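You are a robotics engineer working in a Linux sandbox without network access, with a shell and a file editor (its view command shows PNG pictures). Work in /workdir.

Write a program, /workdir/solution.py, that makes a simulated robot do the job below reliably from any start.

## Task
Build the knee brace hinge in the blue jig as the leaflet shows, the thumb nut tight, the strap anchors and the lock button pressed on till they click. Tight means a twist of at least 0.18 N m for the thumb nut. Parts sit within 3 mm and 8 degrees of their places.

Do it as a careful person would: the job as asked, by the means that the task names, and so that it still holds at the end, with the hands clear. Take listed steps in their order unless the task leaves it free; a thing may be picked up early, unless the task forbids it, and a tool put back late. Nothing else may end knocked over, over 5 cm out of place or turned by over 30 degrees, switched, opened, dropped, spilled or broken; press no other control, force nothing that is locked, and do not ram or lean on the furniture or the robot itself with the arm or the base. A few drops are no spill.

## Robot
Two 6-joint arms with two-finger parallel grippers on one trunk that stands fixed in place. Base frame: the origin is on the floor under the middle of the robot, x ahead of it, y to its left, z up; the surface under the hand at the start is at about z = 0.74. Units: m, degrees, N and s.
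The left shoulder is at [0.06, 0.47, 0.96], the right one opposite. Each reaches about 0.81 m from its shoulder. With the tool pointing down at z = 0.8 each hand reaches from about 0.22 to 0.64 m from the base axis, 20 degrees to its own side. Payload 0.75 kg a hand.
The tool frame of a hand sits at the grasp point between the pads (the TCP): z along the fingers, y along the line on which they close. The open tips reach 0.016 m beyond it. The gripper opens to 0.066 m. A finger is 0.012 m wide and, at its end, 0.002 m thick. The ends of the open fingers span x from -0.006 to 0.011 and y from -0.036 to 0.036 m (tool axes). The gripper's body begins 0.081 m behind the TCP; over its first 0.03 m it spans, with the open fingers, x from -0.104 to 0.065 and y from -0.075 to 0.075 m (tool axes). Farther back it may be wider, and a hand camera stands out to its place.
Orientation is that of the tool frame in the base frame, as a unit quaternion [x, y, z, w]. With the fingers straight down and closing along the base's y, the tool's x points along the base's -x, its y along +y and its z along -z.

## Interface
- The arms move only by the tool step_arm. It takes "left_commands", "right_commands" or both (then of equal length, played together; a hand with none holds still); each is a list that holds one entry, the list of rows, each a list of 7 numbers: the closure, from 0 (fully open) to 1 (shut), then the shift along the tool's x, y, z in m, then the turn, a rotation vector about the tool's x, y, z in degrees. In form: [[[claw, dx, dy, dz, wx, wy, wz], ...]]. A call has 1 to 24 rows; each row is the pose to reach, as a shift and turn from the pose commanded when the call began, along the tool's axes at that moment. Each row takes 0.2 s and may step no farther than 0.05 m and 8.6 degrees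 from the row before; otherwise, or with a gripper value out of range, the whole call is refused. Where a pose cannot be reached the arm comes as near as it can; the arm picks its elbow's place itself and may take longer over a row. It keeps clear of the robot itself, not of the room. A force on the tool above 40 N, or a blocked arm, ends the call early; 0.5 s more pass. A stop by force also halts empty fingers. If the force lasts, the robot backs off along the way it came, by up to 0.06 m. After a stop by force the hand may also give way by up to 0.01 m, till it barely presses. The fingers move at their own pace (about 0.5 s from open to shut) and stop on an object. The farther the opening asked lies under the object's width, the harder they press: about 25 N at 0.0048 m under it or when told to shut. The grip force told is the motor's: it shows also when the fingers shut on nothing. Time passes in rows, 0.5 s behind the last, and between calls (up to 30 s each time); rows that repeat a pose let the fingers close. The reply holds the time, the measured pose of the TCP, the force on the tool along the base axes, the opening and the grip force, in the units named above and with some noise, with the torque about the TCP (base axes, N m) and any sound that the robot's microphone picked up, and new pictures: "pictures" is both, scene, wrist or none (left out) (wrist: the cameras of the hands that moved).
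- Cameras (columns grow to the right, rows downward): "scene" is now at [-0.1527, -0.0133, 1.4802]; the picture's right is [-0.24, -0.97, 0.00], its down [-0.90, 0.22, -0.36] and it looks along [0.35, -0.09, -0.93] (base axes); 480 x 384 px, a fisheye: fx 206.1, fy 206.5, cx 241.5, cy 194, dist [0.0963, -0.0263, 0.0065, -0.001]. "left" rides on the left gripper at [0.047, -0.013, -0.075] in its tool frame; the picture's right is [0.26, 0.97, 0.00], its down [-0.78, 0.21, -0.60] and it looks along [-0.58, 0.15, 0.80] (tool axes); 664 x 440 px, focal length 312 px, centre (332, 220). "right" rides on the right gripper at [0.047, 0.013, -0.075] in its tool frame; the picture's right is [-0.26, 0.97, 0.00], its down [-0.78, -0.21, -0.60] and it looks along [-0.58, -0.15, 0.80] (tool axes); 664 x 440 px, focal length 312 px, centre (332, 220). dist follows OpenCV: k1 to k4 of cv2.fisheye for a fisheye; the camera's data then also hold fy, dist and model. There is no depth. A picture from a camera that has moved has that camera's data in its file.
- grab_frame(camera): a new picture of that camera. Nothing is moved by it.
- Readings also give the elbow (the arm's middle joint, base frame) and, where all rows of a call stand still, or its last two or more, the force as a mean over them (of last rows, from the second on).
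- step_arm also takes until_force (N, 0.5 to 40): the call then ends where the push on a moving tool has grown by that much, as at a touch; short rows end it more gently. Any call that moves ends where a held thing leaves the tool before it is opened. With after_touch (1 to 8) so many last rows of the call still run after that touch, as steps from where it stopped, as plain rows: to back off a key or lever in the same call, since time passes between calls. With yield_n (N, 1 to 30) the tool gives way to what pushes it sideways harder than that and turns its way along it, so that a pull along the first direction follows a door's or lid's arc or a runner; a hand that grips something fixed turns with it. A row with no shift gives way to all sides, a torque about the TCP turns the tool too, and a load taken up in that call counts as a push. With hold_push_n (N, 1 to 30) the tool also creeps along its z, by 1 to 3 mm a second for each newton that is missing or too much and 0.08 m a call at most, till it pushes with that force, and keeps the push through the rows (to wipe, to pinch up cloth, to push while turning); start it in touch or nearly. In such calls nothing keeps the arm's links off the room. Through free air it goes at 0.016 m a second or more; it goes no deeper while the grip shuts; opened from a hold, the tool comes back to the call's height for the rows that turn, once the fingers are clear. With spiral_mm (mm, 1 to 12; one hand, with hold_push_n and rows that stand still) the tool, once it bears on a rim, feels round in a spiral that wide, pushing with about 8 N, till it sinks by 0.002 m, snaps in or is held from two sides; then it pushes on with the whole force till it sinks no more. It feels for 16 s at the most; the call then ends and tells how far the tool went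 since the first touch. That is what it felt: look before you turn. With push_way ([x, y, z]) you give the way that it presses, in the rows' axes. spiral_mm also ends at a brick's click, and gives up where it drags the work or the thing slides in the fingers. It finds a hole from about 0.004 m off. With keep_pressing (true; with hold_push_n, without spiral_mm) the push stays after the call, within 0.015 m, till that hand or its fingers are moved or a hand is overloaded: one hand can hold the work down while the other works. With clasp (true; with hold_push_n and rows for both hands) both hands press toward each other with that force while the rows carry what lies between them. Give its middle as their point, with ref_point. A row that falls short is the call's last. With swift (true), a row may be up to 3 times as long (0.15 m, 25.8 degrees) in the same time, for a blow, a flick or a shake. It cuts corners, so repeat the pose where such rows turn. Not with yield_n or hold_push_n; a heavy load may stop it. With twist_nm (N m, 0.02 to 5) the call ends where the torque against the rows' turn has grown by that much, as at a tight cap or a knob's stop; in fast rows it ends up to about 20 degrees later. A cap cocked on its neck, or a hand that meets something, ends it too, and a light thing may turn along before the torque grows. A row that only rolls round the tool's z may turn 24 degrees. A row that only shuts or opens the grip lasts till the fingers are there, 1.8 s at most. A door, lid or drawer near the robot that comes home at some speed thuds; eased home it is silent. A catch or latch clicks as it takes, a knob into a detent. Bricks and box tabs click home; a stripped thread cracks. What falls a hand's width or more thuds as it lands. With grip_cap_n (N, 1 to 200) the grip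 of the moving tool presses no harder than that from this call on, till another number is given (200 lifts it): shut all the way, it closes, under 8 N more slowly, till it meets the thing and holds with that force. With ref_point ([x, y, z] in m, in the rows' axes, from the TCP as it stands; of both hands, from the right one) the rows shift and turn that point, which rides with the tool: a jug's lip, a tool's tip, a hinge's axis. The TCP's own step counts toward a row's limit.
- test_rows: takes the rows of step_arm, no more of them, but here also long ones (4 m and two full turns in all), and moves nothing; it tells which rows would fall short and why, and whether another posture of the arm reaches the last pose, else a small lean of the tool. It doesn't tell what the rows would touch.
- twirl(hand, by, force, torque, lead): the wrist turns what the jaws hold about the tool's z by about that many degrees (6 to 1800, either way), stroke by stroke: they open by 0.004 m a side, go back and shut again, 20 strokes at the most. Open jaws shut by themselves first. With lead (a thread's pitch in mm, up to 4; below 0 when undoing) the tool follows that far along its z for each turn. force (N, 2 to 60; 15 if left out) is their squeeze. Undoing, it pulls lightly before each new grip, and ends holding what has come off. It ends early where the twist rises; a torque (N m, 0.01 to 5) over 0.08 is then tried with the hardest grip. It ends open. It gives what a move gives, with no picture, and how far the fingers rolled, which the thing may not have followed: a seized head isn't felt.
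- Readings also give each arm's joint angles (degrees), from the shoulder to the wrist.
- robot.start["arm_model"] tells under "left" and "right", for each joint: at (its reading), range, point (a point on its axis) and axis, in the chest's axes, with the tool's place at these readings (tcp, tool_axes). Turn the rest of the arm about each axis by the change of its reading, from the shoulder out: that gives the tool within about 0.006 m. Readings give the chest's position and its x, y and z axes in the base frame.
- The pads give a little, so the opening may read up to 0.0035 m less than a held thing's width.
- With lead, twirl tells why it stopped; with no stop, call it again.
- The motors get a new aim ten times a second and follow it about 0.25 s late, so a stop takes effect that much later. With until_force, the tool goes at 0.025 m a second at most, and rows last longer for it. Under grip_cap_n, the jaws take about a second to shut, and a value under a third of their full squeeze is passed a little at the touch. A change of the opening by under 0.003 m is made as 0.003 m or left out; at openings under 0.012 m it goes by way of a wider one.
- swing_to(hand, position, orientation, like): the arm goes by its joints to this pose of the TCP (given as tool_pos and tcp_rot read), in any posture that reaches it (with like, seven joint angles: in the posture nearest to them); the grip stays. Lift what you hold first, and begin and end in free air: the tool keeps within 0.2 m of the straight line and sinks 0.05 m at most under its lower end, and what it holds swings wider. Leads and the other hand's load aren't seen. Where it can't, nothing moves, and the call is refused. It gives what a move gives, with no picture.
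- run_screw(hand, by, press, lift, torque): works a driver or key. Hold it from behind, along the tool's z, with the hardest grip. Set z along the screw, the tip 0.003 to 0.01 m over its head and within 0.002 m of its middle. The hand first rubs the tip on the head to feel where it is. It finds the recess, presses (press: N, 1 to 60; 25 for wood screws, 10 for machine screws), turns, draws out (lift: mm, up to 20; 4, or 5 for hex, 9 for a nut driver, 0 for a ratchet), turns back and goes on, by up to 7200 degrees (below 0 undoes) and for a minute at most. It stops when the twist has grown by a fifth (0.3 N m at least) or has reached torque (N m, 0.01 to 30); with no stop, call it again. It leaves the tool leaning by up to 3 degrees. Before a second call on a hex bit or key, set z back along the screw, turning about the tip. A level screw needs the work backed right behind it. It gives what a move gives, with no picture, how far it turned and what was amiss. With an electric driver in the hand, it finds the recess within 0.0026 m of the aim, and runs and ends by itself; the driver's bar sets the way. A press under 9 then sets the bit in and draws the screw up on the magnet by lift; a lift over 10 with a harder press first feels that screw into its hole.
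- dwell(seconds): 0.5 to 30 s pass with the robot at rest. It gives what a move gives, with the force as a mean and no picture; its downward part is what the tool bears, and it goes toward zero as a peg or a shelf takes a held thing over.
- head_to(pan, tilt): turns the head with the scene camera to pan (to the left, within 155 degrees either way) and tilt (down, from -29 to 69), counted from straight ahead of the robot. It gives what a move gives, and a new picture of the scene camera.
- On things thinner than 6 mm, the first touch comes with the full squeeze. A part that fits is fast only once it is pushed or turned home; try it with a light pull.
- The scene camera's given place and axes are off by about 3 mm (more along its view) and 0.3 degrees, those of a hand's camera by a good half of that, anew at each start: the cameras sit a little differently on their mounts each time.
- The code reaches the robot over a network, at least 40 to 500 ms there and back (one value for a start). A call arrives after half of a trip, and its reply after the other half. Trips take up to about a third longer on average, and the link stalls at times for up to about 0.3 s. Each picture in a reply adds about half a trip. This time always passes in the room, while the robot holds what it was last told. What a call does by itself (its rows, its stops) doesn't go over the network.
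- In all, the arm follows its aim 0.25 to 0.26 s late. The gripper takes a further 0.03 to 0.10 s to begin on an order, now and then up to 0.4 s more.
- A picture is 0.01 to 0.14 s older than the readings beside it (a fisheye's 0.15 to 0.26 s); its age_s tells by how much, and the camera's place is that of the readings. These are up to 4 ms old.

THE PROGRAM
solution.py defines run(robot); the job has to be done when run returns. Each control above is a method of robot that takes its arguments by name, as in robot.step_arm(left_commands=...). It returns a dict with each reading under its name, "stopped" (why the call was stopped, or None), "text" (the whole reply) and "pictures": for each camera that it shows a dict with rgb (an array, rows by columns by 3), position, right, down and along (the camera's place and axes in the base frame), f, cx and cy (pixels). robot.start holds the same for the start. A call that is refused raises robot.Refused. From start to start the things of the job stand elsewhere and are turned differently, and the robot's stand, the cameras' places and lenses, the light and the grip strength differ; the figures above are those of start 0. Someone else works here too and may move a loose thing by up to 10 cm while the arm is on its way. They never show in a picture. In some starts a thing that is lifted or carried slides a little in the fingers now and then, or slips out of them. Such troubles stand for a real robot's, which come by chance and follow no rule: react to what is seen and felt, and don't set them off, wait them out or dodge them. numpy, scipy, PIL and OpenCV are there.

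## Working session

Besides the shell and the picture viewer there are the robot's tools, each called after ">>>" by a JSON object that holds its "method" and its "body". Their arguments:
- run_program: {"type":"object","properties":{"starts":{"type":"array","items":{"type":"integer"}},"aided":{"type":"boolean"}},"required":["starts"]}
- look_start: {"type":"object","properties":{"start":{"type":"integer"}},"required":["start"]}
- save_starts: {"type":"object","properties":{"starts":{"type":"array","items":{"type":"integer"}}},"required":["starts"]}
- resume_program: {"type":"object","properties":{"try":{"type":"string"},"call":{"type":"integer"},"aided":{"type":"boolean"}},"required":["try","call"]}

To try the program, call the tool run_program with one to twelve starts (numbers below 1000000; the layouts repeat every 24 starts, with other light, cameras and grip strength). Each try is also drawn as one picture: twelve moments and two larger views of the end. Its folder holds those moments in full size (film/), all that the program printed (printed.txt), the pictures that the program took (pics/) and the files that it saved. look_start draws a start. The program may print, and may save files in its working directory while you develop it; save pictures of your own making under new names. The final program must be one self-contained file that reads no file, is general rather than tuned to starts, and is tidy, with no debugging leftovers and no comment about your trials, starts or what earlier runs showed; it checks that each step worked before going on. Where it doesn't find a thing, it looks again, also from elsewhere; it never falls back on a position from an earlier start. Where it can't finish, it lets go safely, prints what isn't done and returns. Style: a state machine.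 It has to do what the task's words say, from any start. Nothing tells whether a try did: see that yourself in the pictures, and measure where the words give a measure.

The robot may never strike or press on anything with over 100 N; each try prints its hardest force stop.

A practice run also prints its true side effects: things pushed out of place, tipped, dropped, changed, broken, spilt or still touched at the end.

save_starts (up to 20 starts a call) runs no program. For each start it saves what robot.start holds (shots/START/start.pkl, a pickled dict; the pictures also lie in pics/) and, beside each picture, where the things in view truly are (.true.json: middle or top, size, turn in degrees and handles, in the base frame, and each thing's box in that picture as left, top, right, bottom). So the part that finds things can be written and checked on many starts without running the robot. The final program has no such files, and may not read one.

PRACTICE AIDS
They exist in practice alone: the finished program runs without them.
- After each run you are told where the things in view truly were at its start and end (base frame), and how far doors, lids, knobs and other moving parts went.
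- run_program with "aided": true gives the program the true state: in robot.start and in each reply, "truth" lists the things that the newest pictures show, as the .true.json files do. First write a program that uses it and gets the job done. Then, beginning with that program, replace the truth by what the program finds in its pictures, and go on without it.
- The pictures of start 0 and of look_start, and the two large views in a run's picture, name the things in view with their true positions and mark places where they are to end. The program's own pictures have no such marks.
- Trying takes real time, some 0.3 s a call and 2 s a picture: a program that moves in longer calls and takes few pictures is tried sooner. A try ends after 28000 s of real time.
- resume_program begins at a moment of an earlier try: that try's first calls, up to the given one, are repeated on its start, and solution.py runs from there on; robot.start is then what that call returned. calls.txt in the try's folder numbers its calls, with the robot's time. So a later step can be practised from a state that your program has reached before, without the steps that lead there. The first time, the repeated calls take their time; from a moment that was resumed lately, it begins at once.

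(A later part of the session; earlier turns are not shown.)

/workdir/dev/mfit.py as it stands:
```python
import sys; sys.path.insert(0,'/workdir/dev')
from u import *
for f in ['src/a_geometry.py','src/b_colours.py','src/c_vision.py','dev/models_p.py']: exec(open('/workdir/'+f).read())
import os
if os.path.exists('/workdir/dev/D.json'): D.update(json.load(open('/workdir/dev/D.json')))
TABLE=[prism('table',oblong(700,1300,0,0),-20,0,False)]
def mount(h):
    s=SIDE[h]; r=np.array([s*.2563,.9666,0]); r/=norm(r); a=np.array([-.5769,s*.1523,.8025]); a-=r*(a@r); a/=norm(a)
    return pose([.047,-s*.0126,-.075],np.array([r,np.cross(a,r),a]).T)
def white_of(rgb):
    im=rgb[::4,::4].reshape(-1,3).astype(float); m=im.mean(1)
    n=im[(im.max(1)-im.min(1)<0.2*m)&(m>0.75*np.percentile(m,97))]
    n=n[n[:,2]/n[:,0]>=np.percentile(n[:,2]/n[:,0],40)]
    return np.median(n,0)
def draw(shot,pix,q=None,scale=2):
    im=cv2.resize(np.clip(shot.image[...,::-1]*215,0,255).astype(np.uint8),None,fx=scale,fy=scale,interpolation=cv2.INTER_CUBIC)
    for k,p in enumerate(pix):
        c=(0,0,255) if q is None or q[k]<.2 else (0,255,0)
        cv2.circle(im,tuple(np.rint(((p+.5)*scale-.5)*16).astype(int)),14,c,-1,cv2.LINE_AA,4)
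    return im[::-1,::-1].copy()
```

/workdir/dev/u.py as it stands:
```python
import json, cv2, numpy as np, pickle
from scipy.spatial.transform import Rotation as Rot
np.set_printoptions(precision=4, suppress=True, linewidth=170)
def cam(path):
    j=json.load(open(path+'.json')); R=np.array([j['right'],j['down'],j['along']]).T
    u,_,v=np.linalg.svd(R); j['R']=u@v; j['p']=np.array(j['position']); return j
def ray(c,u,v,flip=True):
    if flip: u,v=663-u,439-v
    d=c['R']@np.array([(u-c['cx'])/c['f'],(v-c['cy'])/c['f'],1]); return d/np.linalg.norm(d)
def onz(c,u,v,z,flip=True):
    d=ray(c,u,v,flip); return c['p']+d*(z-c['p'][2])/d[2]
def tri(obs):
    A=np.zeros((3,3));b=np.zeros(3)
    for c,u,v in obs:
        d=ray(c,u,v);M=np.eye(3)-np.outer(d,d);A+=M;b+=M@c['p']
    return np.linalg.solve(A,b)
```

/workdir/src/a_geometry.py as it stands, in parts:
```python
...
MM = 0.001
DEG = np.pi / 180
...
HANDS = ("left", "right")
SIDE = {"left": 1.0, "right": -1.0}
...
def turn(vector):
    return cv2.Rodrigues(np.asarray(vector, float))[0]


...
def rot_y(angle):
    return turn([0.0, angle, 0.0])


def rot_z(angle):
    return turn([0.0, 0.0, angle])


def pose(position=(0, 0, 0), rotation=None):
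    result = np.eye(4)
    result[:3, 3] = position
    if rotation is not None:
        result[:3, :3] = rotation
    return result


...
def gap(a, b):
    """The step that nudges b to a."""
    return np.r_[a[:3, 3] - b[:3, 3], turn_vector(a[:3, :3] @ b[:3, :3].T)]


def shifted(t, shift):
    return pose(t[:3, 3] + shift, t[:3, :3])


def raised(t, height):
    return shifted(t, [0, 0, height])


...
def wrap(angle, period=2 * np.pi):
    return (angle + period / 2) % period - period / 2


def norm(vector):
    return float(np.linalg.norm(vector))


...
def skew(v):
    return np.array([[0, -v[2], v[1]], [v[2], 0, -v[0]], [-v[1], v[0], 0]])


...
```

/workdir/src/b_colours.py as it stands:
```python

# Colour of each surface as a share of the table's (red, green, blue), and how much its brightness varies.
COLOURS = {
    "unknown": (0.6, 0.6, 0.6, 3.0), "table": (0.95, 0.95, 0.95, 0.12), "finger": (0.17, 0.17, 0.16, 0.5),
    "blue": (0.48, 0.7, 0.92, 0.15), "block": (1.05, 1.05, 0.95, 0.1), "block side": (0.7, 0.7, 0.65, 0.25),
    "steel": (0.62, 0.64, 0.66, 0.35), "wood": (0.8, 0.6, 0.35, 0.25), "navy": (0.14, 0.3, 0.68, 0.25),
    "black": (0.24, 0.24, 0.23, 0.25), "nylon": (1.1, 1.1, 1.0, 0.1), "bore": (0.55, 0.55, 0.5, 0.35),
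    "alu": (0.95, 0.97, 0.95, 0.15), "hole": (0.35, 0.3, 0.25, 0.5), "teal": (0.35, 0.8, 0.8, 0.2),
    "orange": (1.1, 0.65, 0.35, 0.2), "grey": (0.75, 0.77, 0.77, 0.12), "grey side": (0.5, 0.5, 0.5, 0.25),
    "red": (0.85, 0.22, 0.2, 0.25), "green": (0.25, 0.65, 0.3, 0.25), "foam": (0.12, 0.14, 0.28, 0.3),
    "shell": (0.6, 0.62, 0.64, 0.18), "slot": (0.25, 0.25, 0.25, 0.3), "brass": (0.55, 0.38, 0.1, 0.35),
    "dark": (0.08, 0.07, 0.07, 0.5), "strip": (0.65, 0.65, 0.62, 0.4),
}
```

```bash
cd /workdir && cat > src/d_arm_model.py <<'E'


# ---------------------------------------------------------------- the arms' geometry

UPPER_ARM, FOREARM, HAND = 0.3059, 0.3, 0.2
JOINT_LOW = np.array([-175, -104, 2, -175, -105, -175]) * DEG
JOINT_HIGH = np.array([175, 70, 178, 175, 126, 175]) * DEG
FLANGE = np.array([[-1.0, 0, 0], [0, 1, 0], [0, 0, -1]])


def shoulder(hand):
    return np.array([0.06, 0.47 * SIDE[hand], 0.96])


def forward(hand, q):
    """The tool's pose at these joint angles, and how a step of it follows from a step of the joints."""
    side = SIDE[hand]
    axes = ([0, 0, -side], [0, 1, 0], [0, 1, 0], [0, 0, -side], [0, 1, 0], [0, 0, -side])
    links = (0, UPPER_ARM, FOREARM, 0, 0, HAND)
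    rotation, point, joints = np.eye(3), shoulder(hand), []
    for axis, angle, link in zip(axes, q, links):
        joints.append((point, rotation @ axis))
        rotation = rotation @ turn(np.multiply(axis, angle))
        point = point + rotation[:, 2] * link
    points, ways = np.array(joints).transpose(1, 0, 2)
    return pose(point, rotation), np.c_[np.cross(ways, point - points), ways].T


def joints_for(hand, tool, near=None):
    """Elbow-up joint angles for a tool pose; of the two wrist postures, the one that is nearer to near."""
    side = SIDE[hand]
    wrist = tool[:3, 3] - HAND * tool[:3, 2] - shoulder(hand)
    length = min(norm(wrist), UPPER_ARM + FOREARM - 1e-6)
    heading = np.arctan2(wrist[1], wrist[0])
    elbow = np.arccos(np.clip((length ** 2 - UPPER_ARM ** 2 - FOREARM ** 2) / (2 * UPPER_ARM * FOREARM), -1, 1))
    lift = np.arctan2(norm(wrist[:2]), wrist[2]) - np.arctan2(FOREARM * np.sin(elbow), UPPER_ARM + FOREARM * np.cos(elbow))
    rest = (rot_z(heading) @ rot_y(lift + elbow)).T @ tool[:3, :3]
    roll, bend, spin = np.arctan2(rest[1, 2], rest[0, 2]), np.arccos(np.clip(rest[2, 2], -1, 1)), np.arctan2(rest[2, 1], -rest[2, 0])
    options = [np.array([-side * heading, lift, elbow, wrap(-side * (roll + flip)), bend * sign, wrap(-side * (spin + flip))])
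               for flip, sign in ((0, 1), (np.pi, -1))]
    if near is None:
        return min(options, key=lambda q: abs(q[3]))
    return min(options, key=lambda q: np.abs(q - near)[3:].sum())
E
sed -i '/^FLANGE/d' src/d_arm_model.py
cat > dev/armerr2.py <<'E'
exec(open('/workdir/dev/mfit.py').read()); exec(open('/workdir/src/d_arm_model.py').read())
A=pickle.load(open('dev/armerr.pkl','rb'))
e=np.array([gap(v['T'],forward(v['h'],v['qq'])[0]) for v in A]); 
for h in HANDS:
    m=np.array([v['h']==h for v in A]); print(h,e[m].mean(0)*1000,e[m].std(0)*1000)
    tl=np.array([np.r_[v['T'][:3,:3].T@x[:3],v['T'][:3,:3].T@x[3:]] for v,x in zip(A,e)])[m]; print(' tool',tl.mean(0)*1000,tl.std(0)*1000)
print(np.abs([joints_for(v['h'],v['T'],v['qq'])-v['qq'] for v in A]).max(0)/DEG)
def feats(v,kind):
    T,J=forward(v['h'],v['qq']); R=T[:3,:3]; q=v['qq']; F=[J]; s=[np.full(6,.05)]
    if 'tool' in kind: F.append(np.kron(np.eye(2),R)); s.append([.003]*3+[.02]*3)
    if 'base' in kind: F.append(np.block([[np.eye(3),-skew(T[:3,3]-shoulder(v['h']))],[np.zeros((3,3)),np.eye(3)]])); s.append([.003]*3+[.005]*3)
    if 'grav' in kind:
        g=-J[2]; F.append(J[:,1:5]*g[1:5]); s.append([.03,.05,.1,.1])
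    if 'gain' in kind: F.append(J*q); s.append([.01]*6)
    return np.hstack(F),np.concatenate(s)
for h in HANDS:
  for kind in ['','tool','base','tool base','tool base grav','tool base grav gain']:
    W=[v for v in A if v['h']==h]; w=1/np.array([.0005]*3+[.003]*3)
    F=np.vstack([feats(v,kind)[0]*w[:,None] for v in W]); y=np.concatenate([v['b']*w for v in W]); s=feats(W[0],kind)[1]
    x=np.linalg.solve(F.T@F+np.diag(1/s**2),F.T@y); r=((y-F@x).reshape(-1,6)/w)
    print(h,kind,'res mm',(r[:,:3].std(0)*1000).round(2),'deg',(r[:,3:].std(0)/DEG).round(2)); print('    ',(x*1000).round(1))
E
python3 dev/armerr2.py
```

```text
left [ 32.595  -19.7363 -43.9186  -0.3611  -0.5958   0.8146] [7.7594 8.5503 6.8738 0.923  1.2628 1.0499]
 tool [-19.2175  -2.5255  48.983   -0.1937  -0.9087  -0.8402] [16.2858 20.3867 10.2711  1.0837  1.059   0.9126]
right [ 31.5577  21.7148 -43.0445   0.3071  -0.636   -0.6702] [ 7.5495 10.6875  8.2994  0.8495  1.0597  1.0586]
 tool [-18.6822   6.3475  47.9498   0.1089  -0.6935   0.7988] [19.8687 18.9839 10.8025  0.9386  0.9464  1.0028]
[ 0.076  11.2616 11.392   1.1743  0.237   1.1173]
left  res mm [1.04 0.74 1.02] deg [0.22 0.23 0.22]
     [-14.1  -9.1   8.2  42.8  -4.8  10. ]
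left tool res mm [0.91 0.69 1.  ] deg [0.16 0.24 0.17]
     [-12.4  -5.2   2.1  42.    1.3  10.2   0.5   0.9  -0.4   1.6  -6.6  -1.6]
left base res mm [0.8  0.31 0.77] deg [0.17 0.24 0.12]
     [-12.8  -1.8 -11.   38.9   4.6  11.5  -2.9   2.2  -1.6  -3.4   3.4   0.1]
left tool base res mm [0.71 0.39 0.6 ] deg [0.15 0.23 0.1 ]
     [-13.2  -2.8 -12.4  38.9   7.4   9.4   0.2  -0.1  -1.4  -0.5  -4.4  -1.5  -2.3   1.8  -2.3  -2.8   6.    0.1]
left tool base grav res mm [0.71 0.36 0.6 ] deg [0.15 0.22 0.09]
     [-13.8  -6.2 -12.6  38.7   9.4   8.8   0.1  -0.3  -1.8  -0.3  -4.1  -1.4  -2.4   1.6  -3.5  -3.    5.6   0.1   5.1  -0.5  27.9 -19.8]
left tool base grav gain res mm [0.72 0.32 0.59] deg [0.15 0.22 0.09]
     [-14.4  -9.5  -6.6  38.5   7.4   9.    0.   -0.2  -2.2  -0.2  -4.3  -1.4  -2.1   1.4  -4.   -3.5   5.2   0.1  14.  -14.8  16.6  -1.    1.4  -2.6  -0.3  -1.3   1.7  -0.4]
right  res mm [0.9  0.6  0.42] deg [0.17 0.14 0.11]
     [-21.2  -7.4   9.4  51.2  -7.   31.1]
right tool res mm [0.91 0.58 0.38] deg [0.15 0.12 0.1 ]
     [-20.2  -5.4   7.5  50.5  -5.6  27.9   0.   -0.5  -0.5  -1.6  -2.4   4.5]
right base res mm [0.57 0.34 0.38] deg [0.16 0.12 0.1 ]
     [-15.9   2.    5.4  51.9  -6.4  35.5   0.8  -2.9   0.5   2.7  -5.6  -0.2]
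right tool base res mm [0.52 0.32 0.37] deg [0.14 0.12 0.1 ]
     [-16.2   1.7   4.7  52.5  -5.1  30.2  -0.    0.7   0.1  -0.6  -2.2   4.8   1.1  -3.3   0.9   1.7  -4.8  -0.2]
right tool base grav res mm [0.51 0.29 0.38] deg [0.14 0.12 0.1 ]
     [-16.4  -2.2   8.3  52.8  -4.5  29.9  -0.    0.7  -0.1  -0.7  -2.    4.8   1.   -3.2   0.3   1.4  -5.   -0.2   6.6 -13.4   3.    8. ]
right tool base grav gain res mm [0.47 0.26 0.35] deg [0.14 0.12 0.11]
     [-17.6  -5.8  11.5  52.6  -4.3  30.3  -0.2   0.5  -0.3  -0.6  -2.    4.9   1.3  -3.   -0.5   2.2  -5.7  -0.2  14.5 -18.1 -12.    9.9   2.3  -2.2  -0.   -2.3   0.3  -1. ]
```

```bash
cd /workdir
sed -i 's/^JOINT_LOW.*/JOINT_LOW = np.array([-175, -92, 1, -175, -105, -175]) * DEG/; s/^JOINT_HIGH.*/JOINT_HIGH = np.array([175, 81, 166, 175, 126, 175]) * DEG\nJOINT_ZERO = np.array([0, 11.31, -11.31, 0, 0, 0]) * DEG/' src/d_arm_model.py
sed -i "s/^A=pickle.load(open('dev\/armerr.pkl','rb'))/&\nfor v in A: v['qq']=v['qq']+JOINT_ZERO/" dev/armerr2.py; python3 dev/armerr2.py | cut -c1-200 | grep -v gain | head -24
cat src/a_geometry.py src/d_arm_model.py > solution.py; cat >> solution.py <<'E'
import pickle
DOWN=np.diag([-1.,1,-1])
def tilted(az,t): return rot_z(az*DEG)@rot_y(-t*DEG)@DOWN
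def run(robot):
    log=[]; h='left'
    def read(r): return pose(r[h+'_tool_pos'],Rotation.from_quat(r[h+'_tcp_rot']).as_matrix())
    state={}
    def go(T,tag,hold=0,n=None,**kw):
        C=state['C']; d=gap(T,C); d=np.r_[C[:3,:3].T@d[:3],C[:3,:3].T@d[3:]/DEG]
        n=n or int(max(1,np.ceil(norm(d[:3])/.02),np.ceil(norm(d[3:])/6)))
        rows=[[0.0,*map(float,d*min(1,(i+1)/n))] for i in range(n+hold)]
        r=robot.step_arm(left_commands=[rows],**kw); state['C']=T; log.append((tag,T,read(r),r)); return r
    T0=pose([.55,.03,.86],tilted(-42,35))
    r=robot.swing_to(hand=h,position=list(T0[:3,3]),orientation=list(Rotation.from_matrix(T0[:3,:3]).as_quat())); print(r['text']); state['C']=T0; log.append(('swing',T0,read(r),r))
    for k in range(3):
        r=robot.dwell(seconds=1); log.append(('dwell',T0,read(r),r))
    for ax in range(3):
        e=np.eye(3)[ax]
        for s in [2,4,6,8,12,16,20,18,16,14,12,8,4,0,-10,0]:
            go(shifted(T0,e*s*MM),f'ax{ax}')
        for k in range(2): go(T0,'hold',hold=4)
    for hold in (0,5):
      for v in ([0,0,.04],[0,0,-.04],[.03,0,0],[0,.03,0]):
        go(shifted(T0,v),'away',hold=hold); go(T0,'back',hold=hold)
    go(shifted(T0,[0,0,.04]),'away'); go(T0,'slow',n=20)
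    go(shifted(T0,[0,0,.04]),'away'); r=go(T0,'until',until_force=10); print(r['text'])
    print(robot.test_rows(left_commands=[[[0,0,0,0.01,0,0,0]]])['text'])
    pickle.dump(log,open('log.pkl','wb'))
E
```

```text
left [-0.2452  0.2053  0.5131 -0.3611 -0.5958  0.8146] [0.3124 0.3155 0.3691 0.923  1.2628 1.0499]
 tool [ 0.0993  0.0785 -0.5342 -0.1937 -0.9087 -0.8402] [0.3549 0.4002 0.3337 1.0837 1.059  0.9126]
right [-0.1274 -0.1747  0.5964  0.3071 -0.636  -0.6702] [0.2852 0.2869 0.3601 0.8495 1.0597 1.0586]
 tool [-0.0274 -0.0728 -0.6011  0.1089 -0.6935  0.7988] [0.3678 0.3133 0.3081 0.9386 0.9464 1.0028]
[0.076  0.2249 0.3414 1.1743 0.237  1.1173]
left  res mm [1.07 0.77 1.02] deg [0.22 0.23 0.23]
     [-13.2  -9.2   9.5  42.9  -5.2  10.8]
left tool res mm [0.91 0.68 1.02] deg [0.16 0.25 0.17]
     [-11.5  -5.    2.6  42.5   1.6  10.7   0.4   1.   -0.5   1.2  -7.5  -1.7]
left base res mm [0.8  0.32 0.77] deg [0.17 0.24 0.12]
     [-12.5  -2.  -10.9  39.4   5.1  11.6  -3.    2.1  -1.9  -3.4   2.7   0.1]
left tool base res mm [0.72 0.38 0.6 ] deg [0.15 0.23 0.1 ]
     [-12.8  -3.9 -11.5  39.5   7.9   9.6   0.1  -0.1  -1.5  -0.6  -4.7  -1.5  -2.2   1.6  -2.7  -2.4   5.8   0.1]
left tool base grav res mm [0.72 0.34 0.59] deg [0.15 0.22 0.09]
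     [-13.3  -8.4 -11.7  39.1   9.9   9.   -0.1  -0.2  -1.8  -0.4  -4.2  -1.4  -2.4   1.5  -4.   -2.9   5.3   0.1   6.1   0.6  25.7 -21.2]
     [-13.9 -10.4  -6.2  38.9   8.    9.2  -0.1  -0.2  -2.1  -0.3  -4.5  -1.5  -2.1   1.3  -4.4  -3.4   4.8   0.1  12.5 -11.9  16.7  -3.9   1.   -1.9  -0.6  -1.3   1.5  -0.5]
right  res mm [0.91 0.43 0.39] deg [0.17 0.13 0.11]
     [-19.9  -7.4  10.3  51.3  -7.1  32.3]
right tool res mm [0.89 0.43 0.37] deg [0.14 0.12 0.1 ]
     [-19.1  -6.1   8.5  51.1  -5.1  28.4   0.   -0.4  -0.2  -1.1  -3.1   4.6]
right base res mm [0.59 0.34 0.38] deg [0.16 0.13 0.1 ]
     [-15.6  -0.6   5.5  52.1  -5.3  35.7   0.5  -2.5  -0.3   1.8  -4.6  -0.2]
right tool base res mm [0.55 0.31 0.38] deg [0.14 0.13 0.1 ]
     [-15.8  -0.6   4.9  52.8  -4.2  30.3  -0.1   0.7   0.1  -0.4  -2.4   4.9   0.7  -3.    0.4   0.9  -3.6  -0.2]
```

>>> {"method": "run_program", "body": {"starts": [0]}}

```text
start 0: the program ran to its end; ended at 91 s after 79 calls; force stops 0; side effects: none; picture: runs/007_start0/film.png
truly, at the start (base frame, m): round knee pad middle [0.657, 0.335, 0.745], turned -87.0 degrees; hinge hub middle [0.684, 0.426, 0.763], turned -90.0 degrees; long thigh bar middle [0.455, 0.146, 0.764], turned -93.0 degrees; nylon washer middle [0.388, -0.019, 0.759], turned -93.0 degrees; short calf bar middle [0.4, 0.157, 0.76], turned -93.0 degrees; nylon washer middle [0.442, -0.082, 0.759], turned -93.0 degrees; angle plate middle [0.41, -0.201, 0.762], turned -93.0 degrees; green stop pin middle [0.385, -0.08, 0.765], turned -93.0 degrees; red stop pin middle [0.383, -0.122, 0.765], turned -93.0 degrees; padded cuff middle [0.406, 0.33, 0.753], turned -112.0 degrees; padded cuff middle [0.417, 0.427, 0.753], turned -110.0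 degrees; padded cuff middle [0.462, -0.322, 0.753], turned -86.0 degrees; padded cuff middle [0.509, -0.473, 0.753], turned -72.0 degrees; thumb nut middle [0.656, -0.278, 0.752], turned -113.0 degrees; lock button middle [0.771, -0.35, 0.747], turned -117.0 degrees; strap anchor middle [0.57, 0.363, 0.747], turned -79.0 degrees
truly, at the end (base frame, m): round knee pad middle [0.657, 0.335, 0.745], turned -87.0 degrees; hinge hub middle [0.684, 0.426, 0.763], turned -90.0 degrees; long thigh bar middle [0.455, 0.146, 0.764], turned -93.0 degrees; nylon washer middle [0.388, -0.019, 0.759], turned -93.0 degrees; short calf bar middle [0.4, 0.157, 0.76], turned -93.0 degrees; nylon washer middle [0.442, -0.082, 0.759], turned -93.0 degrees; angle plate middle [0.41, -0.201, 0.762], turned -93.0 degrees; green stop pin middle [0.385, -0.08, 0.765], turned -93.0 degrees; red stop pin middle [0.383, -0.122, 0.765], turned -93.0 degrees; padded cuff middle [0.406, 0.33, 0.753], turned -112.0 degrees; padded cuff middle [0.417, 0.427, 0.753], turned -110.0 degrees; padded cuff middle [0.462, -0.322, 0.753], turned -86.0 degrees; padded cuff middle [0.509, -0.473, 0.753], turned -72.0 degrees; thumb nut middle [0.656, -0.278, 0.752], turned -113.0 degrees; lock button middle [0.771, -0.35, 0.747], turned -117.0 degrees; strap anchor middle [0.57, 0.363, 0.747], turned -79.0 degrees
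t: 1.9
left_tool_pos: [0.5432, 0.0338, 0.8451]
left_tcp_rot: [0.342, 0.896, -0.103, 0.265]
left_force: [-3.0, 2.2, 0.3]
left_ft_torque: [-0.03, 0.05, 0.01]
left_opening: 0.0661
left_gripper_force: 0.1
left_joint angles: [42.1, 47.5, 0.0, 63.2, 0.0, 36.2, 0.3]
left_elbow: [0.2541, 0.295, 1.1191]
right_tool_pos: [0.3259, -0.1345, 0.9929]
right_tcp_rot: [-0.003, 1.0, -0.011, -0.008]
right_force: [-1.1, -0.5, -0.9]
right_ft_torque: [0.01, 0.02, 0.05]
right_opening: 0.0661
right_gripper_force: 0.0
right_joint angles: [51.6, 15.2, 0.0, 82.7, 0.0, 83.6, 51.2]
right_elbow: [0.1449, -0.3631, 1.234]
chest position: [0.0, 0.0001, 0.9601]
chest axes: [[1.0, 0.0, 0.0], [0.0, 1.0, 0.0], [0.0, 0.0, 1.0]]
head pan, tilt: [-13.9, 68.8]
t: 90.9
left_tool_pos: [0.5482, 0.0318, 0.853]
left_tcp_rot: [0.342, 0.893, -0.104, 0.274]
left_force: [-0.7, -0.3, 1.1]
left_ft_torque: [0.03, 0.01, 0.03]
left_opening: 0.0661
left_gripper_force: 0.1
left_joint angles: [41.9, 47.5, 0.0, 62.1, -0.1, 36.3, -0.1]
left_elbow: [0.2549, 0.2949, 1.1189]
right_tool_pos: [0.3265, -0.1338, 0.9934]
right_tcp_rot: [-0.003, 1.0, -0.011, -0.008]
right_force: [0.2, -0.4, -0.9]
right_ft_torque: [0.05, 0.02, 0.01]
right_opening: 0.0661
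right_gripper_force: 0.1
right_joint angles: [51.6, 15.4, 0.0, 82.4, 0.0, 83.7, 51.2]
right_elbow: [0.1451, -0.363, 1.233]
left joints allow a turn about the tool's z of: [170.0, -170.0]
chest position: [0.0, 0.0001, 0.9601]
chest axes: [[1.0, 0.0, 0.0], [0.0, 1.0, 0.0], [0.0, 0.0, 1.0]]
head pan, tilt: [-13.9, 68.8]
every row is in reach
```

```bash
cd /workdir; cat > dev/dyn.py <<'E'
exec(open('/workdir/dev/mfit.py').read()); exec(open('/workdir/src/d_arm_model.py').read())
L=pickle.load(open(sys.argv[1]+'/log.pkl','rb')); h='left'; T0=L[0][1]; q0=joints_for(h,T0); print(q0/DEG)
for tag,C,M,r in L:
    qc=joints_for(h,C,q0); qm=joints_for(h,M,q0)
    f=lambda v,n=1:' '.join(f'{x:5.{n}f}' for x in v)
    print(f'{tag:6s}{r["t"]:5.1f}',f(gap(C,T0)[:3]*1000,0),'|',f(gap(M,T0)[:3]*1000),'|',f((qm-qc)/DEG,2),'|',f(r['left_force']))
E
python3 dev/dyn.py $(ls -d runs/* | tail -1)
```

```text
[41.9062 58.2232 50.694   0.0913 36.0829 -0.1507]
swing   1.9     0     0     0 |  -6.8   3.8 -14.9 |  0.16  0.47  1.33 -0.03  0.17  0.39 |  -3.0   2.2   0.3
dwell   3.5     0     0     0 |  -6.3   3.5 -14.6 |  0.18  0.45  1.40 -0.22 -0.13  0.60 |  -2.3   2.8   0.6
dwell   5.2     0     0     0 |  -6.1   3.1 -14.5 |  0.20  0.54  1.22 -0.23 -0.03  0.63 |  -3.1   1.6   0.6
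dwell   6.8     0     0     0 |  -5.9   3.0 -14.4 |  0.19  0.58  1.12 -0.23  0.03  0.62 |  -2.7   2.2   0.6
ax0     7.6     2     0     0 |  -4.7   2.2 -13.6 |  0.29  0.37  1.44 -0.23 -0.32  0.61 |  -3.9   2.6   0.7
ax0     8.4     4     0     0 |  -3.3   1.1 -14.3 |  0.40  0.48  1.39 -0.26 -0.39  0.58 |  -3.9   2.3   0.7
ax0     9.2     6     0     0 |  -0.8   1.5 -14.2 |  0.36  0.55  1.16 -0.33 -0.10  0.58 |  -4.2   3.3   0.9
ax0    10.1     8     0     0 |   0.9   2.5 -14.2 |  0.30  0.33  1.58 -0.28 -0.30  0.48 |  -3.5   1.8  -0.1
ax0    10.9    12     0     0 |   5.4   2.4 -14.3 |  0.28  0.36  1.58 -0.33 -0.43  0.49 |  -3.3   2.8   0.3
ax0    11.7    16     0     0 |   9.6   1.4 -14.6 |  0.33  0.61  1.10 -0.32 -0.10  0.53 |  -4.0   1.3   0.4
ax0    12.5    20     0     0 |  13.6   0.6 -15.3 |  0.39  0.77  0.91 -0.38 -0.08  0.61 |  -3.0   3.0   0.4
ax0    13.3    18     0     0 |  14.0   0.3 -14.9 |  0.24  1.12  0.26 -0.21 -0.01  0.37 |   0.7  -1.1  -0.1
ax0    14.2    16     0     0 |  12.6   2.0 -19.2 |  0.11  1.54  0.14 -0.25  0.10  0.31 |   2.5  -1.2  -0.1
ax0    15.0    14     0     0 |  11.0   3.2 -23.1 | -0.02  1.97 -0.05 -0.09  0.26  0.02 |   2.1  -2.8   0.1
ax0    15.8    12     0     0 |   7.8   6.2 -29.9 | -0.16  2.15  0.79 -0.02 -0.22 -0.24 |   3.8  -3.5  -1.3
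ax0    16.6     8     0     0 |   4.7   6.6 -30.1 | -0.21  2.30  0.55 -0.18 -0.11 -0.07 |   4.3  -2.3  -1.4
ax0    17.4     4     0     0 |   0.9   6.1 -28.9 | -0.21  2.23  0.53 -0.03 -0.20 -0.20 |   3.6  -2.9  -1.1
ax0    18.2     0     0     0 |  -2.4   5.7 -28.6 | -0.23  2.40  0.17  0.00 -0.00 -0.24 |   4.2  -2.5  -0.4
ax0    19.1   -10     0     0 | -12.9   6.0 -27.7 | -0.23  2.22  0.40  0.04 -0.05 -0.25 |   3.2  -2.6  -1.3
ax0    19.9     0     0     0 |  -6.8   3.2 -16.7 |  0.21  0.59  1.57 -0.12 -0.44  0.31 |  -2.0   1.9   0.6
hold   21.5     0     0     0 |  -6.2   3.4 -16.1 |  0.16  0.62  1.37 -0.09 -0.25  0.28 |  -2.2   2.6   0.5
hold   23.1     0     0     0 |  -6.0   3.3 -15.9 |  0.12  0.57  1.50  0.07 -0.49  0.10 |  -3.0   2.7  -0.5
ax1    23.9     0     2     0 |  -6.0   3.3 -15.9 |  0.28  0.88  0.92 -0.09 -0.22  0.35 |   0.2  -0.1   0.2
ax1    24.7     0     4     0 |  -4.1   4.7 -15.9 |  0.25  1.25  0.22 -0.31  0.04  0.46 |   2.0  -1.9   0.8
ax1    25.5     0     6     0 |  -4.3   7.2 -18.8 |  0.18  1.50  0.26 -0.06 -0.03  0.13 |   1.6  -2.1   1.0
ax1    26.4     0     8     0 |  -4.3  10.3 -21.9 |  0.11  1.74  0.32 -0.07 -0.06  0.10 |   2.6  -2.8   0.2
ax1    27.2     0    12     0 |  -5.1  14.9 -27.5 |  0.11  2.26  0.31 -0.01 -0.08  0.09 |   3.4  -3.3  -0.5
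ax1    28.0     0    16     0 |  -6.7  17.7 -27.5 |  0.32  2.18  0.48 -0.23 -0.18  0.44 |   3.7  -2.8  -1.2
ax1    28.8     0    20     0 |  -5.7  23.0 -27.2 |  0.13  2.21  0.35 -0.04  0.07  0.18 |   3.8  -2.8  -1.1
ax1    29.7     0    18     0 |  -5.6  23.1 -26.9 | -0.05  1.90  0.89  0.18 -0.19 -0.20 |   1.7  -1.5  -1.4
ax1    30.5     0    16     0 |  -5.6  23.5 -26.9 | -0.18  1.60  1.41 -0.00 -0.33 -0.32 |  -1.2   1.6  -0.9
ax1    31.3     0    14     0 |  -4.5  22.0 -23.9 | -0.24  1.28  1.52 -0.18 -0.45 -0.15 |  -1.3   1.0   0.5
ax1    32.1     0    12     0 |  -2.6  19.5 -19.1 | -0.38  1.03  1.17  0.14 -0.25 -0.53 |  -1.4   2.5  -0.2
ax1    32.9     0     8     0 |  -3.1  14.6 -14.0 | -0.27  0.44  1.39  0.05 -0.26 -0.40 |  -2.7   2.5   0.6
ax1    33.7     0     4     0 |  -2.8  10.9 -14.1 | -0.31  0.43  1.42  0.10 -0.28 -0.47 |  -3.2   2.0   1.1
ax1    34.6     0     0     0 |  -1.8   6.9 -13.5 | -0.35  0.47  1.26  0.03 -0.28 -0.35 |  -2.9   2.5   1.7
ax1    35.4     0   -10     0 |  -4.5  -4.5 -13.4 | -0.07  0.22  1.65 -0.09 -0.31 -0.10 |  -2.8   3.1   0.7
ax1    36.2     0     0     0 |  -6.6   1.0 -23.5 |  0.40  1.76  0.51 -0.43 -0.09  0.66 |   3.1  -2.1  -1.2
hold   37.8     0     0     0 |  -6.1   1.8 -23.8 |  0.26  1.78  0.53 -0.11 -0.07  0.43 |   2.1  -2.6   0.1
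hold   39.4     0     0     0 |  -6.1   2.0 -23.7 |  0.24  1.74  0.58 -0.10 -0.09  0.41 |   2.3  -3.5  -0.8
ax2    40.2     0     0     2 |  -6.1   2.0 -23.6 |  0.24  1.88  0.68 -0.10 -0.34  0.41 |   2.6  -2.4  -1.1
ax2    41.1     0     0     4 |  -6.6   2.5 -23.8 |  0.26  1.97  0.91 -0.22 -0.51  0.51 |   3.3  -2.1  -0.3
ax2    41.9     0     0     6 |  -7.1   3.0 -24.1 |  0.25  2.18  0.82 -0.14 -0.24  0.37 |   2.1  -2.7  -1.6
ax2    42.7     0     0     8 |  -7.7   3.2 -23.4 |  0.27  2.14  1.16 -0.17 -0.54  0.41 |   1.7  -3.2  -1.4
ax2    43.5     0     0    12 |  -7.7   3.6 -22.0 |  0.22  2.51  0.80  0.01 -0.05  0.18 |  -0.6   0.8  -2.0
ax2    44.3     0     0    16 |  -8.0   3.8 -19.3 |  0.22  2.48  1.10  0.00 -0.33  0.18 |   0.4  -0.5  -1.7
ax2    45.2     0     0    20 |  -8.0   3.7 -15.0 |  0.23  2.42  1.15 -0.00 -0.32  0.20 |  -0.2   0.0  -1.3
ax2    46.0     0     0    18 |  -7.8   3.7 -14.5 |  0.21  2.27  0.93  0.01  0.05  0.18 |  -0.9   0.8  -1.4
ax2    46.8     0     0    16 |  -6.9   3.1 -13.5 |  0.20  2.10  0.81  0.01 -0.03  0.11 |   1.9  -2.2  -1.4
ax2    47.6     0     0    14 |  -6.3   2.7 -13.1 |  0.21  2.03  0.50 -0.11  0.23  0.32 |   1.5  -1.2  -0.8
ax2    48.4     0     0    12 |  -5.8   2.1 -11.9 |  0.20  1.69  0.70 -0.01 -0.15  0.20 |   3.1  -2.7  -1.8
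ax2    49.2     0     0     8 |  -5.2   1.7 -12.1 |  0.18  1.43  0.53  0.07  0.00  0.09 |   2.4  -2.3  -0.4
ax2    50.0     0     0     4 |  -4.9   1.6 -12.9 |  0.21  1.15  0.51 -0.14  0.09  0.35 |   1.7  -1.7   0.2
ax2    50.9     0     0     0 |  -4.0   1.1 -12.5 |  0.20  0.84  0.37 -0.19  0.15  0.44 |   0.8  -0.8   0.9
ax2    51.7     0     0   -10 |  -3.4   0.6 -17.0 |  0.22  0.31  0.52 -0.37 -0.05  0.55 |   0.6  -0.1   0.1
ax2    52.5     0     0     0 |  -5.7   2.5 -19.1 |  0.19  1.10  1.07 -0.12 -0.42  0.33 |   0.5  -0.3  -0.4
hold   54.1     0     0     0 |  -5.7   2.7 -19.2 |  0.18  1.07  1.13 -0.11 -0.46  0.31 |   0.1  -0.8  -0.1
hold   55.8     0     0     0 |  -5.7   2.8 -19.1 |  0.17  1.05  1.16 -0.10 -0.46  0.30 |   0.4   0.0  -0.5
away   57.0     0     0    40 |  -6.5   3.3   4.6 |  0.15  2.50  1.06  0.06 -0.31  0.09 |   0.8   0.4  -1.4
back   58.2     0     0     0 |  -2.9   1.1  -7.6 |  0.08  0.42  0.36  0.09  0.17  0.12 |   1.0   0.4   1.1
away   59.4     0     0   -40 |  -2.5   1.7 -48.3 |  0.05  0.54  0.29 -0.08  0.06  0.08 |   0.4  -0.4   0.6
back   60.6     0     0     0 |  -7.3   5.3 -33.8 |  0.11  2.41  0.97 -0.14 -0.19  0.16 |  -0.2   0.0  -2.4
away   61.6    30     0     0 |  25.3   4.6 -15.2 | -0.02  0.36  1.67 -0.10 -0.39  0.18 |  -3.6   3.2  -0.2
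back   62.6     0     0     0 |  -2.4   5.1 -27.4 | -0.26  2.42 -0.16  0.36  0.39 -0.72 |   4.4  -2.8  -1.6
away   63.6     0    30     0 |  -5.2  32.7 -27.7 |  0.15  2.34  0.28 -0.23 -0.13  0.42 |   3.8  -2.9  -1.6
back   64.7     0     0     0 |  -3.8   3.7 -13.8 | -0.04  0.66  0.92  0.10 -0.08 -0.35 |  -2.8   3.0   0.5
away   66.9     0     0    40 |  -6.3   5.7   6.0 |  0.03  2.03  1.69 -0.15 -0.51 -0.07 |  -0.2   0.5  -1.4
back   69.1     0     0     0 |  -1.4   1.9  -8.9 | -0.02  0.64  0.21 -0.10  0.07 -0.14 |   0.2  -0.3   0.9
away   71.3     0     0   -40 |  -1.9   2.8 -48.3 | -0.06  0.54  0.23 -0.08  0.26 -0.02 |  -0.1  -0.5   0.6
back   73.5     0     0     0 |  -7.0   6.7 -33.7 |  0.02  2.26  1.23 -0.29 -0.28  0.29 |   0.3   0.0  -0.9
away   75.6    30     0     0 |  26.1   4.1 -14.3 | -0.04  0.55  1.12 -0.10 -0.03  0.17 |  -4.1   2.7   1.1
back   77.6     0     0     0 |  -3.8   5.2 -29.5 | -0.12  2.33  0.48 -0.00 -0.22 -0.35 |   2.7  -3.4  -0.9
away   79.6     0    30     0 |  -6.0  33.8 -26.7 |  0.11  1.99  0.75 -0.19 -0.25  0.35 |   3.3  -2.8  -2.3
back   81.6     0     0     0 |  -4.9   4.8 -13.9 |  0.02  0.31  1.65 -0.27 -0.49  0.10 |  -2.0   2.8   0.9
away   82.8     0     0    40 |  -5.9   5.5   6.8 |  0.03  2.09  1.42 -0.22 -0.27  0.12 |   0.2   0.1  -1.4
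slow   87.4     0     0     0 |  -1.8   2.0 -10.5 | -0.00  0.75  0.27 -0.13  0.01  0.05 |  -0.4   0.2   1.2
away   88.7     0     0    40 |  -5.3   4.8   4.8 |  0.01  2.42  1.19 -0.04 -0.42 -0.01 |  -0.1   1.4  -1.8
until  90.9     0     0     0 |  -1.8   1.8  -7.0 |  0.04  0.44  0.21 -0.29  0.28  0.31 |  -0.7  -0.3   1.1
```

```bash
cd /workdir
cat > dev/dyn2.py <<'E'
exec(open('/workdir/dev/mfit.py').read()); exec(open('/workdir/src/d_arm_model.py').read())
L=pickle.load(open(sys.argv[1]+'/log.pkl','rb')); h='left'; T0=L[0][1]; q0=joints_for(h,T0)
f=lambda v,n=1:' '.join(f'{x:5.{n}f}' for x in v)
E=[];TAU=[]
for k,(tag,C,M,r) in enumerate(L):
    qr=np.delete(r['left_joint angles'],2)*DEG+JOINT_ZERO; qc=joints_for(h,C,qr); T,J=forward(h,qr)
    tau=J.T@np.r_[r['left_force'],r['left_ft_torque']]; E.append((qr-qc)); TAU.append(tau)
    if eval(sys.argv[2]): print(f'{tag:6s}{r["t"]:5.1f}',f(gap(C,T0)[:3]*1000,0),'|',f(gap(M,T0)[:3]*1000),'|',f((qr-qc)/DEG,2),'|',f(r['left_force']),'|',f(tau,2),r['stopped'] or '')
E=np.array(E);TAU=np.array(TAU)
for j in range(6):
    a=np.polyfit(E[:,j],TAU[:,j],1); print(j,a,np.std(TAU[:,j]-np.polyval(a,E[:,j])),np.std(TAU[:,j]))
E
python3 dev/dyn2.py runs/007_start0 "3<k<30 or 58<k<66"
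python3 - <<'E'
s=open('/workdir/solution.py').read()
s=s[:s.index('    T0=pose([.55')]+'''    T0=pose([.60,.28,.80],tilted(-20,25))
    def sw(T):
        r=robot.swing_to(hand=h,position=list(T[:3,3]),orientation=list(Rotation.from_matrix(T[:3,:3]).as_quat())); state['C']=T; log.append(('swing',T,read(r),r))
    T0=pose([.52,.33,.80],tilted(-20,25))
    sw(raised(T0,.06)); go(T0,'down')
    for z in [-10,-20,-30,-40,-50,-60,-80,-100,-120,-140,-120,-80,-40,0,40]:
        r=go(raised(T0,z*MM),'press',hold=2)
        if r['stopped']: print(r['text']); break
    sw(raised(T0,.06)); go(T0,'down')
    r=go(raised(T0,-.1),'until',until_force=4,n=20); print(r['text'][:700])
    for k in range(2):
        r=robot.step_arm(left_commands=[[[1,0,0,0,0,0,0]]*12],hold_push_n=20,push_way=list(T0[:3,:3].T@[0,0,-1])); log.append(('push',T0,read(r),r)); print(r['text'][:600])
    r=robot.dwell(seconds=1); log.append(('dwell',T0,read(r),r))
    r=robot.step_arm(left_commands=[[[1,*(T0[:3,:3].T@[0,0,.02*i]),0,0,0] for i in range(1,5)]]); log.append(('up80',T0,read(r),r))
    pickle.dump(log,open('log.pkl','wb'))
'''
s=s.replace('rows=[[0.0,','rows=[[1.0,')
open('/workdir/solution.py','w').write(s)
E
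```

```text
ax0     7.6     2     0     0 |  -4.7   2.2 -13.6 |  0.33  0.54  1.15 -0.23 -0.20  0.47 |  -3.9   2.6   0.7 |  0.43  0.04  0.95  0.11  0.66  0.03 
ax0     8.4     4     0     0 |  -3.3   1.1 -14.3 |  0.37  0.60  1.22 -0.26 -0.22  0.49 |  -3.9   2.3   0.7 |  0.56 -0.01  0.86  0.11  0.60  0.02 
ax0     9.2     6     0     0 |  -0.8   1.5 -14.2 |  0.31  0.74  1.00 -0.29 -0.04  0.41 |  -4.2   3.3   0.9 |  0.19  0.02  1.07  0.05  0.78  0.03 
ax0    10.1     8     0     0 |   0.9   2.5 -14.2 |  0.35  0.38  1.49 -0.21 -0.28  0.32 |  -3.5   1.8  -0.1 |  0.64  0.49  1.04  0.10  0.63 -0.01 
ax0    10.9    12     0     0 |   5.4   2.4 -14.3 |  0.22  0.55  1.40 -0.16 -0.26  0.23 |  -3.3   2.8   0.3 |  0.05  0.27  0.99 -0.01  0.65 -0.00 
ax0    11.7    16     0     0 |   9.6   1.4 -14.6 |  0.30  0.70  0.95 -0.30 -0.16  0.43 |  -4.0   1.3   0.4 |  1.05  0.14  0.80  0.25  0.56  0.06 
ax0    12.5    20     0     0 |  13.6   0.6 -15.3 |  0.36  0.92  0.76 -0.32 -0.10  0.52 |  -3.0   3.0   0.4 | -0.19  0.17  0.87 -0.03  0.61  0.01 
ax0    13.3    18     0     0 |  14.0   0.3 -14.9 |  0.23  1.31  0.00 -0.21  0.18  0.33 |   0.7  -1.1  -0.1 |  0.25 -0.06 -0.27  0.05 -0.18 -0.00 
ax0    14.2    16     0     0 |  12.6   2.0 -19.2 |  0.10  1.70 -0.15 -0.10  0.24  0.13 |   2.5  -1.2  -0.1 | -0.50 -0.22 -0.62 -0.07 -0.40  0.02 
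ax0    15.0    14     0     0 |  11.0   3.2 -23.1 | -0.04  2.08 -0.18 -0.08  0.29 -0.06 |   2.1  -2.8   0.1 |  0.51 -0.45 -0.90  0.10 -0.54 -0.01 
ax0    15.8    12     0     0 |   7.8   6.2 -29.9 | -0.18  2.35  0.60  0.04 -0.16 -0.27 |   3.8  -3.5  -1.3 |  0.05  0.24 -0.84  0.02 -0.68  0.02 
ax0    16.6     8     0     0 |   4.7   6.6 -30.1 | -0.25  2.38  0.39 -0.01 -0.08 -0.28 |   4.3  -2.3  -1.4 | -0.71  0.32 -0.74 -0.16 -0.64 -0.03 
ax0    17.4     4     0     0 |   0.9   6.1 -28.9 | -0.23  2.40  0.22 -0.06  0.08 -0.31 |   3.6  -2.9  -1.1 | -0.15  0.13 -0.84 -0.03 -0.66  0.00 
ax0    18.2     0     0     0 |  -2.4   5.7 -28.6 | -0.21  2.59 -0.10  0.01  0.22 -0.25 |   4.2  -2.5  -0.4 | -0.57 -0.32 -1.14 -0.10 -0.72 -0.02 
ax0    19.1   -10     0     0 | -12.9   6.0 -27.7 | -0.22  2.34  0.24  0.03  0.02 -0.32 |   3.2  -2.6  -1.3 | -0.19  0.35 -0.64 -0.01 -0.51  0.03 
ax0    19.9     0     0     0 |  -6.8   3.2 -16.7 |  0.19  0.69  1.40 -0.19 -0.38  0.25 |  -2.0   1.9   0.6 | -0.06 -0.10  0.50  0.01  0.37  0.02 
hold   21.5     0     0     0 |  -6.2   3.4 -16.1 |  0.19  0.79  1.30 -0.09 -0.28  0.25 |  -2.2   2.6   0.5 | -0.31  0.05  0.71 -0.07  0.49 -0.00 
hold   23.1     0     0     0 |  -6.0   3.3 -15.9 |  0.19  0.79  1.20 -0.09 -0.28  0.25 |  -3.0   2.7  -0.5 | -0.01  0.76  1.27  0.03  0.70  0.03 
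ax1    23.9     0     2     0 |  -6.0   3.3 -15.9 |  0.25  1.09  0.61 -0.15 -0.01  0.41 |   0.2  -0.1   0.2 | -0.05 -0.11 -0.09 -0.01 -0.02  0.01 
ax1    24.7     0     4     0 |  -4.1   4.7 -15.9 |  0.21  1.39  0.14 -0.20  0.07  0.26 |   2.0  -1.9   0.8 |  0.02 -0.80 -1.03 -0.01 -0.51  0.01 
ax1    25.5     0     6     0 |  -4.3   7.2 -18.8 |  0.17  1.69  0.07 -0.16  0.04  0.13 |   1.6  -2.1   1.0 |  0.33 -0.91 -1.06  0.06 -0.49  0.00 
ax1    26.4     0     8     0 |  -4.3  10.3 -21.9 |  0.13  1.88  0.11 -0.13  0.10  0.09 |   2.6  -2.8   0.2 |  0.18 -0.56 -1.10  0.11 -0.62  0.08 
ax1    27.2     0    12     0 |  -5.1  14.9 -27.5 |  0.15  2.45  0.02 -0.16  0.12  0.13 |   3.4  -3.3  -0.5 |  0.14 -0.25 -1.13  0.04 -0.71  0.01 
ax1    28.0     0    16     0 |  -6.7  17.7 -27.5 |  0.27  2.32  0.25 -0.21  0.02  0.29 |   3.7  -2.8  -1.2 | -0.22  0.23 -0.83 -0.03 -0.60  0.01 
ax1    28.8     0    20     0 |  -5.7  23.0 -27.2 |  0.10  2.36  0.20 -0.07  0.11  0.17 |   3.8  -2.8  -1.1 | -0.22  0.14 -0.91 -0.03 -0.64 -0.00 
ax1    29.7     0    18     0 |  -5.6  23.1 -26.9 | -0.06  1.99  0.72  0.01 -0.13 -0.12 |   1.7  -1.5  -1.4 | -0.00  0.58 -0.15  0.04 -0.26  0.03 
back   58.2     0     0     0 |  -2.9   1.1  -7.6 |  0.09  0.59  0.20 -0.09  0.22  0.15 |   1.0   0.4   1.1 | -0.63 -0.77 -0.55 -0.11 -0.19  0.00 
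away   59.4     0     0   -40 |  -2.5   1.7 -48.3 |  0.09  0.69  0.10 -0.00  0.21  0.07 |   0.4  -0.4   0.6 |  0.03 -0.44 -0.36  0.00 -0.13 -0.01 
back   60.6     0     0     0 |  -7.3   5.3 -33.8 |  0.09  2.59  0.80  0.01 -0.08 -0.05 |  -0.2   0.0  -2.4 |  0.10  1.54  0.92  0.01  0.24 -0.01 
away   61.6    30     0     0 |  25.3   4.6 -15.2 |  0.02  0.53  1.41 -0.14 -0.27  0.21 |  -3.6   3.2  -0.2 | -0.13  0.71  1.29  0.00  0.84  0.05 
back   62.6     0     0     0 |  -2.4   5.1 -27.4 | -0.21  2.49 -0.20  0.21  0.32 -0.65 |   4.4  -2.8  -1.6 | -0.53  0.44 -0.76 -0.14 -0.65 -0.04 
away   63.6     0    30     0 |  -5.2  32.7 -27.7 |  0.13  2.48 -0.00 -0.42 -0.04  0.57 |   3.8  -2.9  -1.6 | -0.17  0.46 -0.75  0.00 -0.58  0.03 
back   64.7     0     0     0 |  -3.8   3.7 -13.8 | -0.01  0.79  0.70  0.01  0.02 -0.35 |  -2.8   3.0   0.5 | -0.23  0.14  0.91 -0.07  0.62 -0.02 
0 [31.1762 -0.0481] 0.33205640753805793 0.34785300744547293
1 [19.2048 -0.3559] 0.4628944824961106 0.5311686391582926
2 [73.3301 -0.8338] 0.3996240366418182 0.7283967350600583
3 [-12.2009  -0.0164] 0.06798073748951304 0.072202357884319
4 [-62.4886  -0.0708] 0.43250103708631266 0.4744684601097349
5 [2.8278 0.0044] 0.022911966323360494 0.026961724710051548
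```

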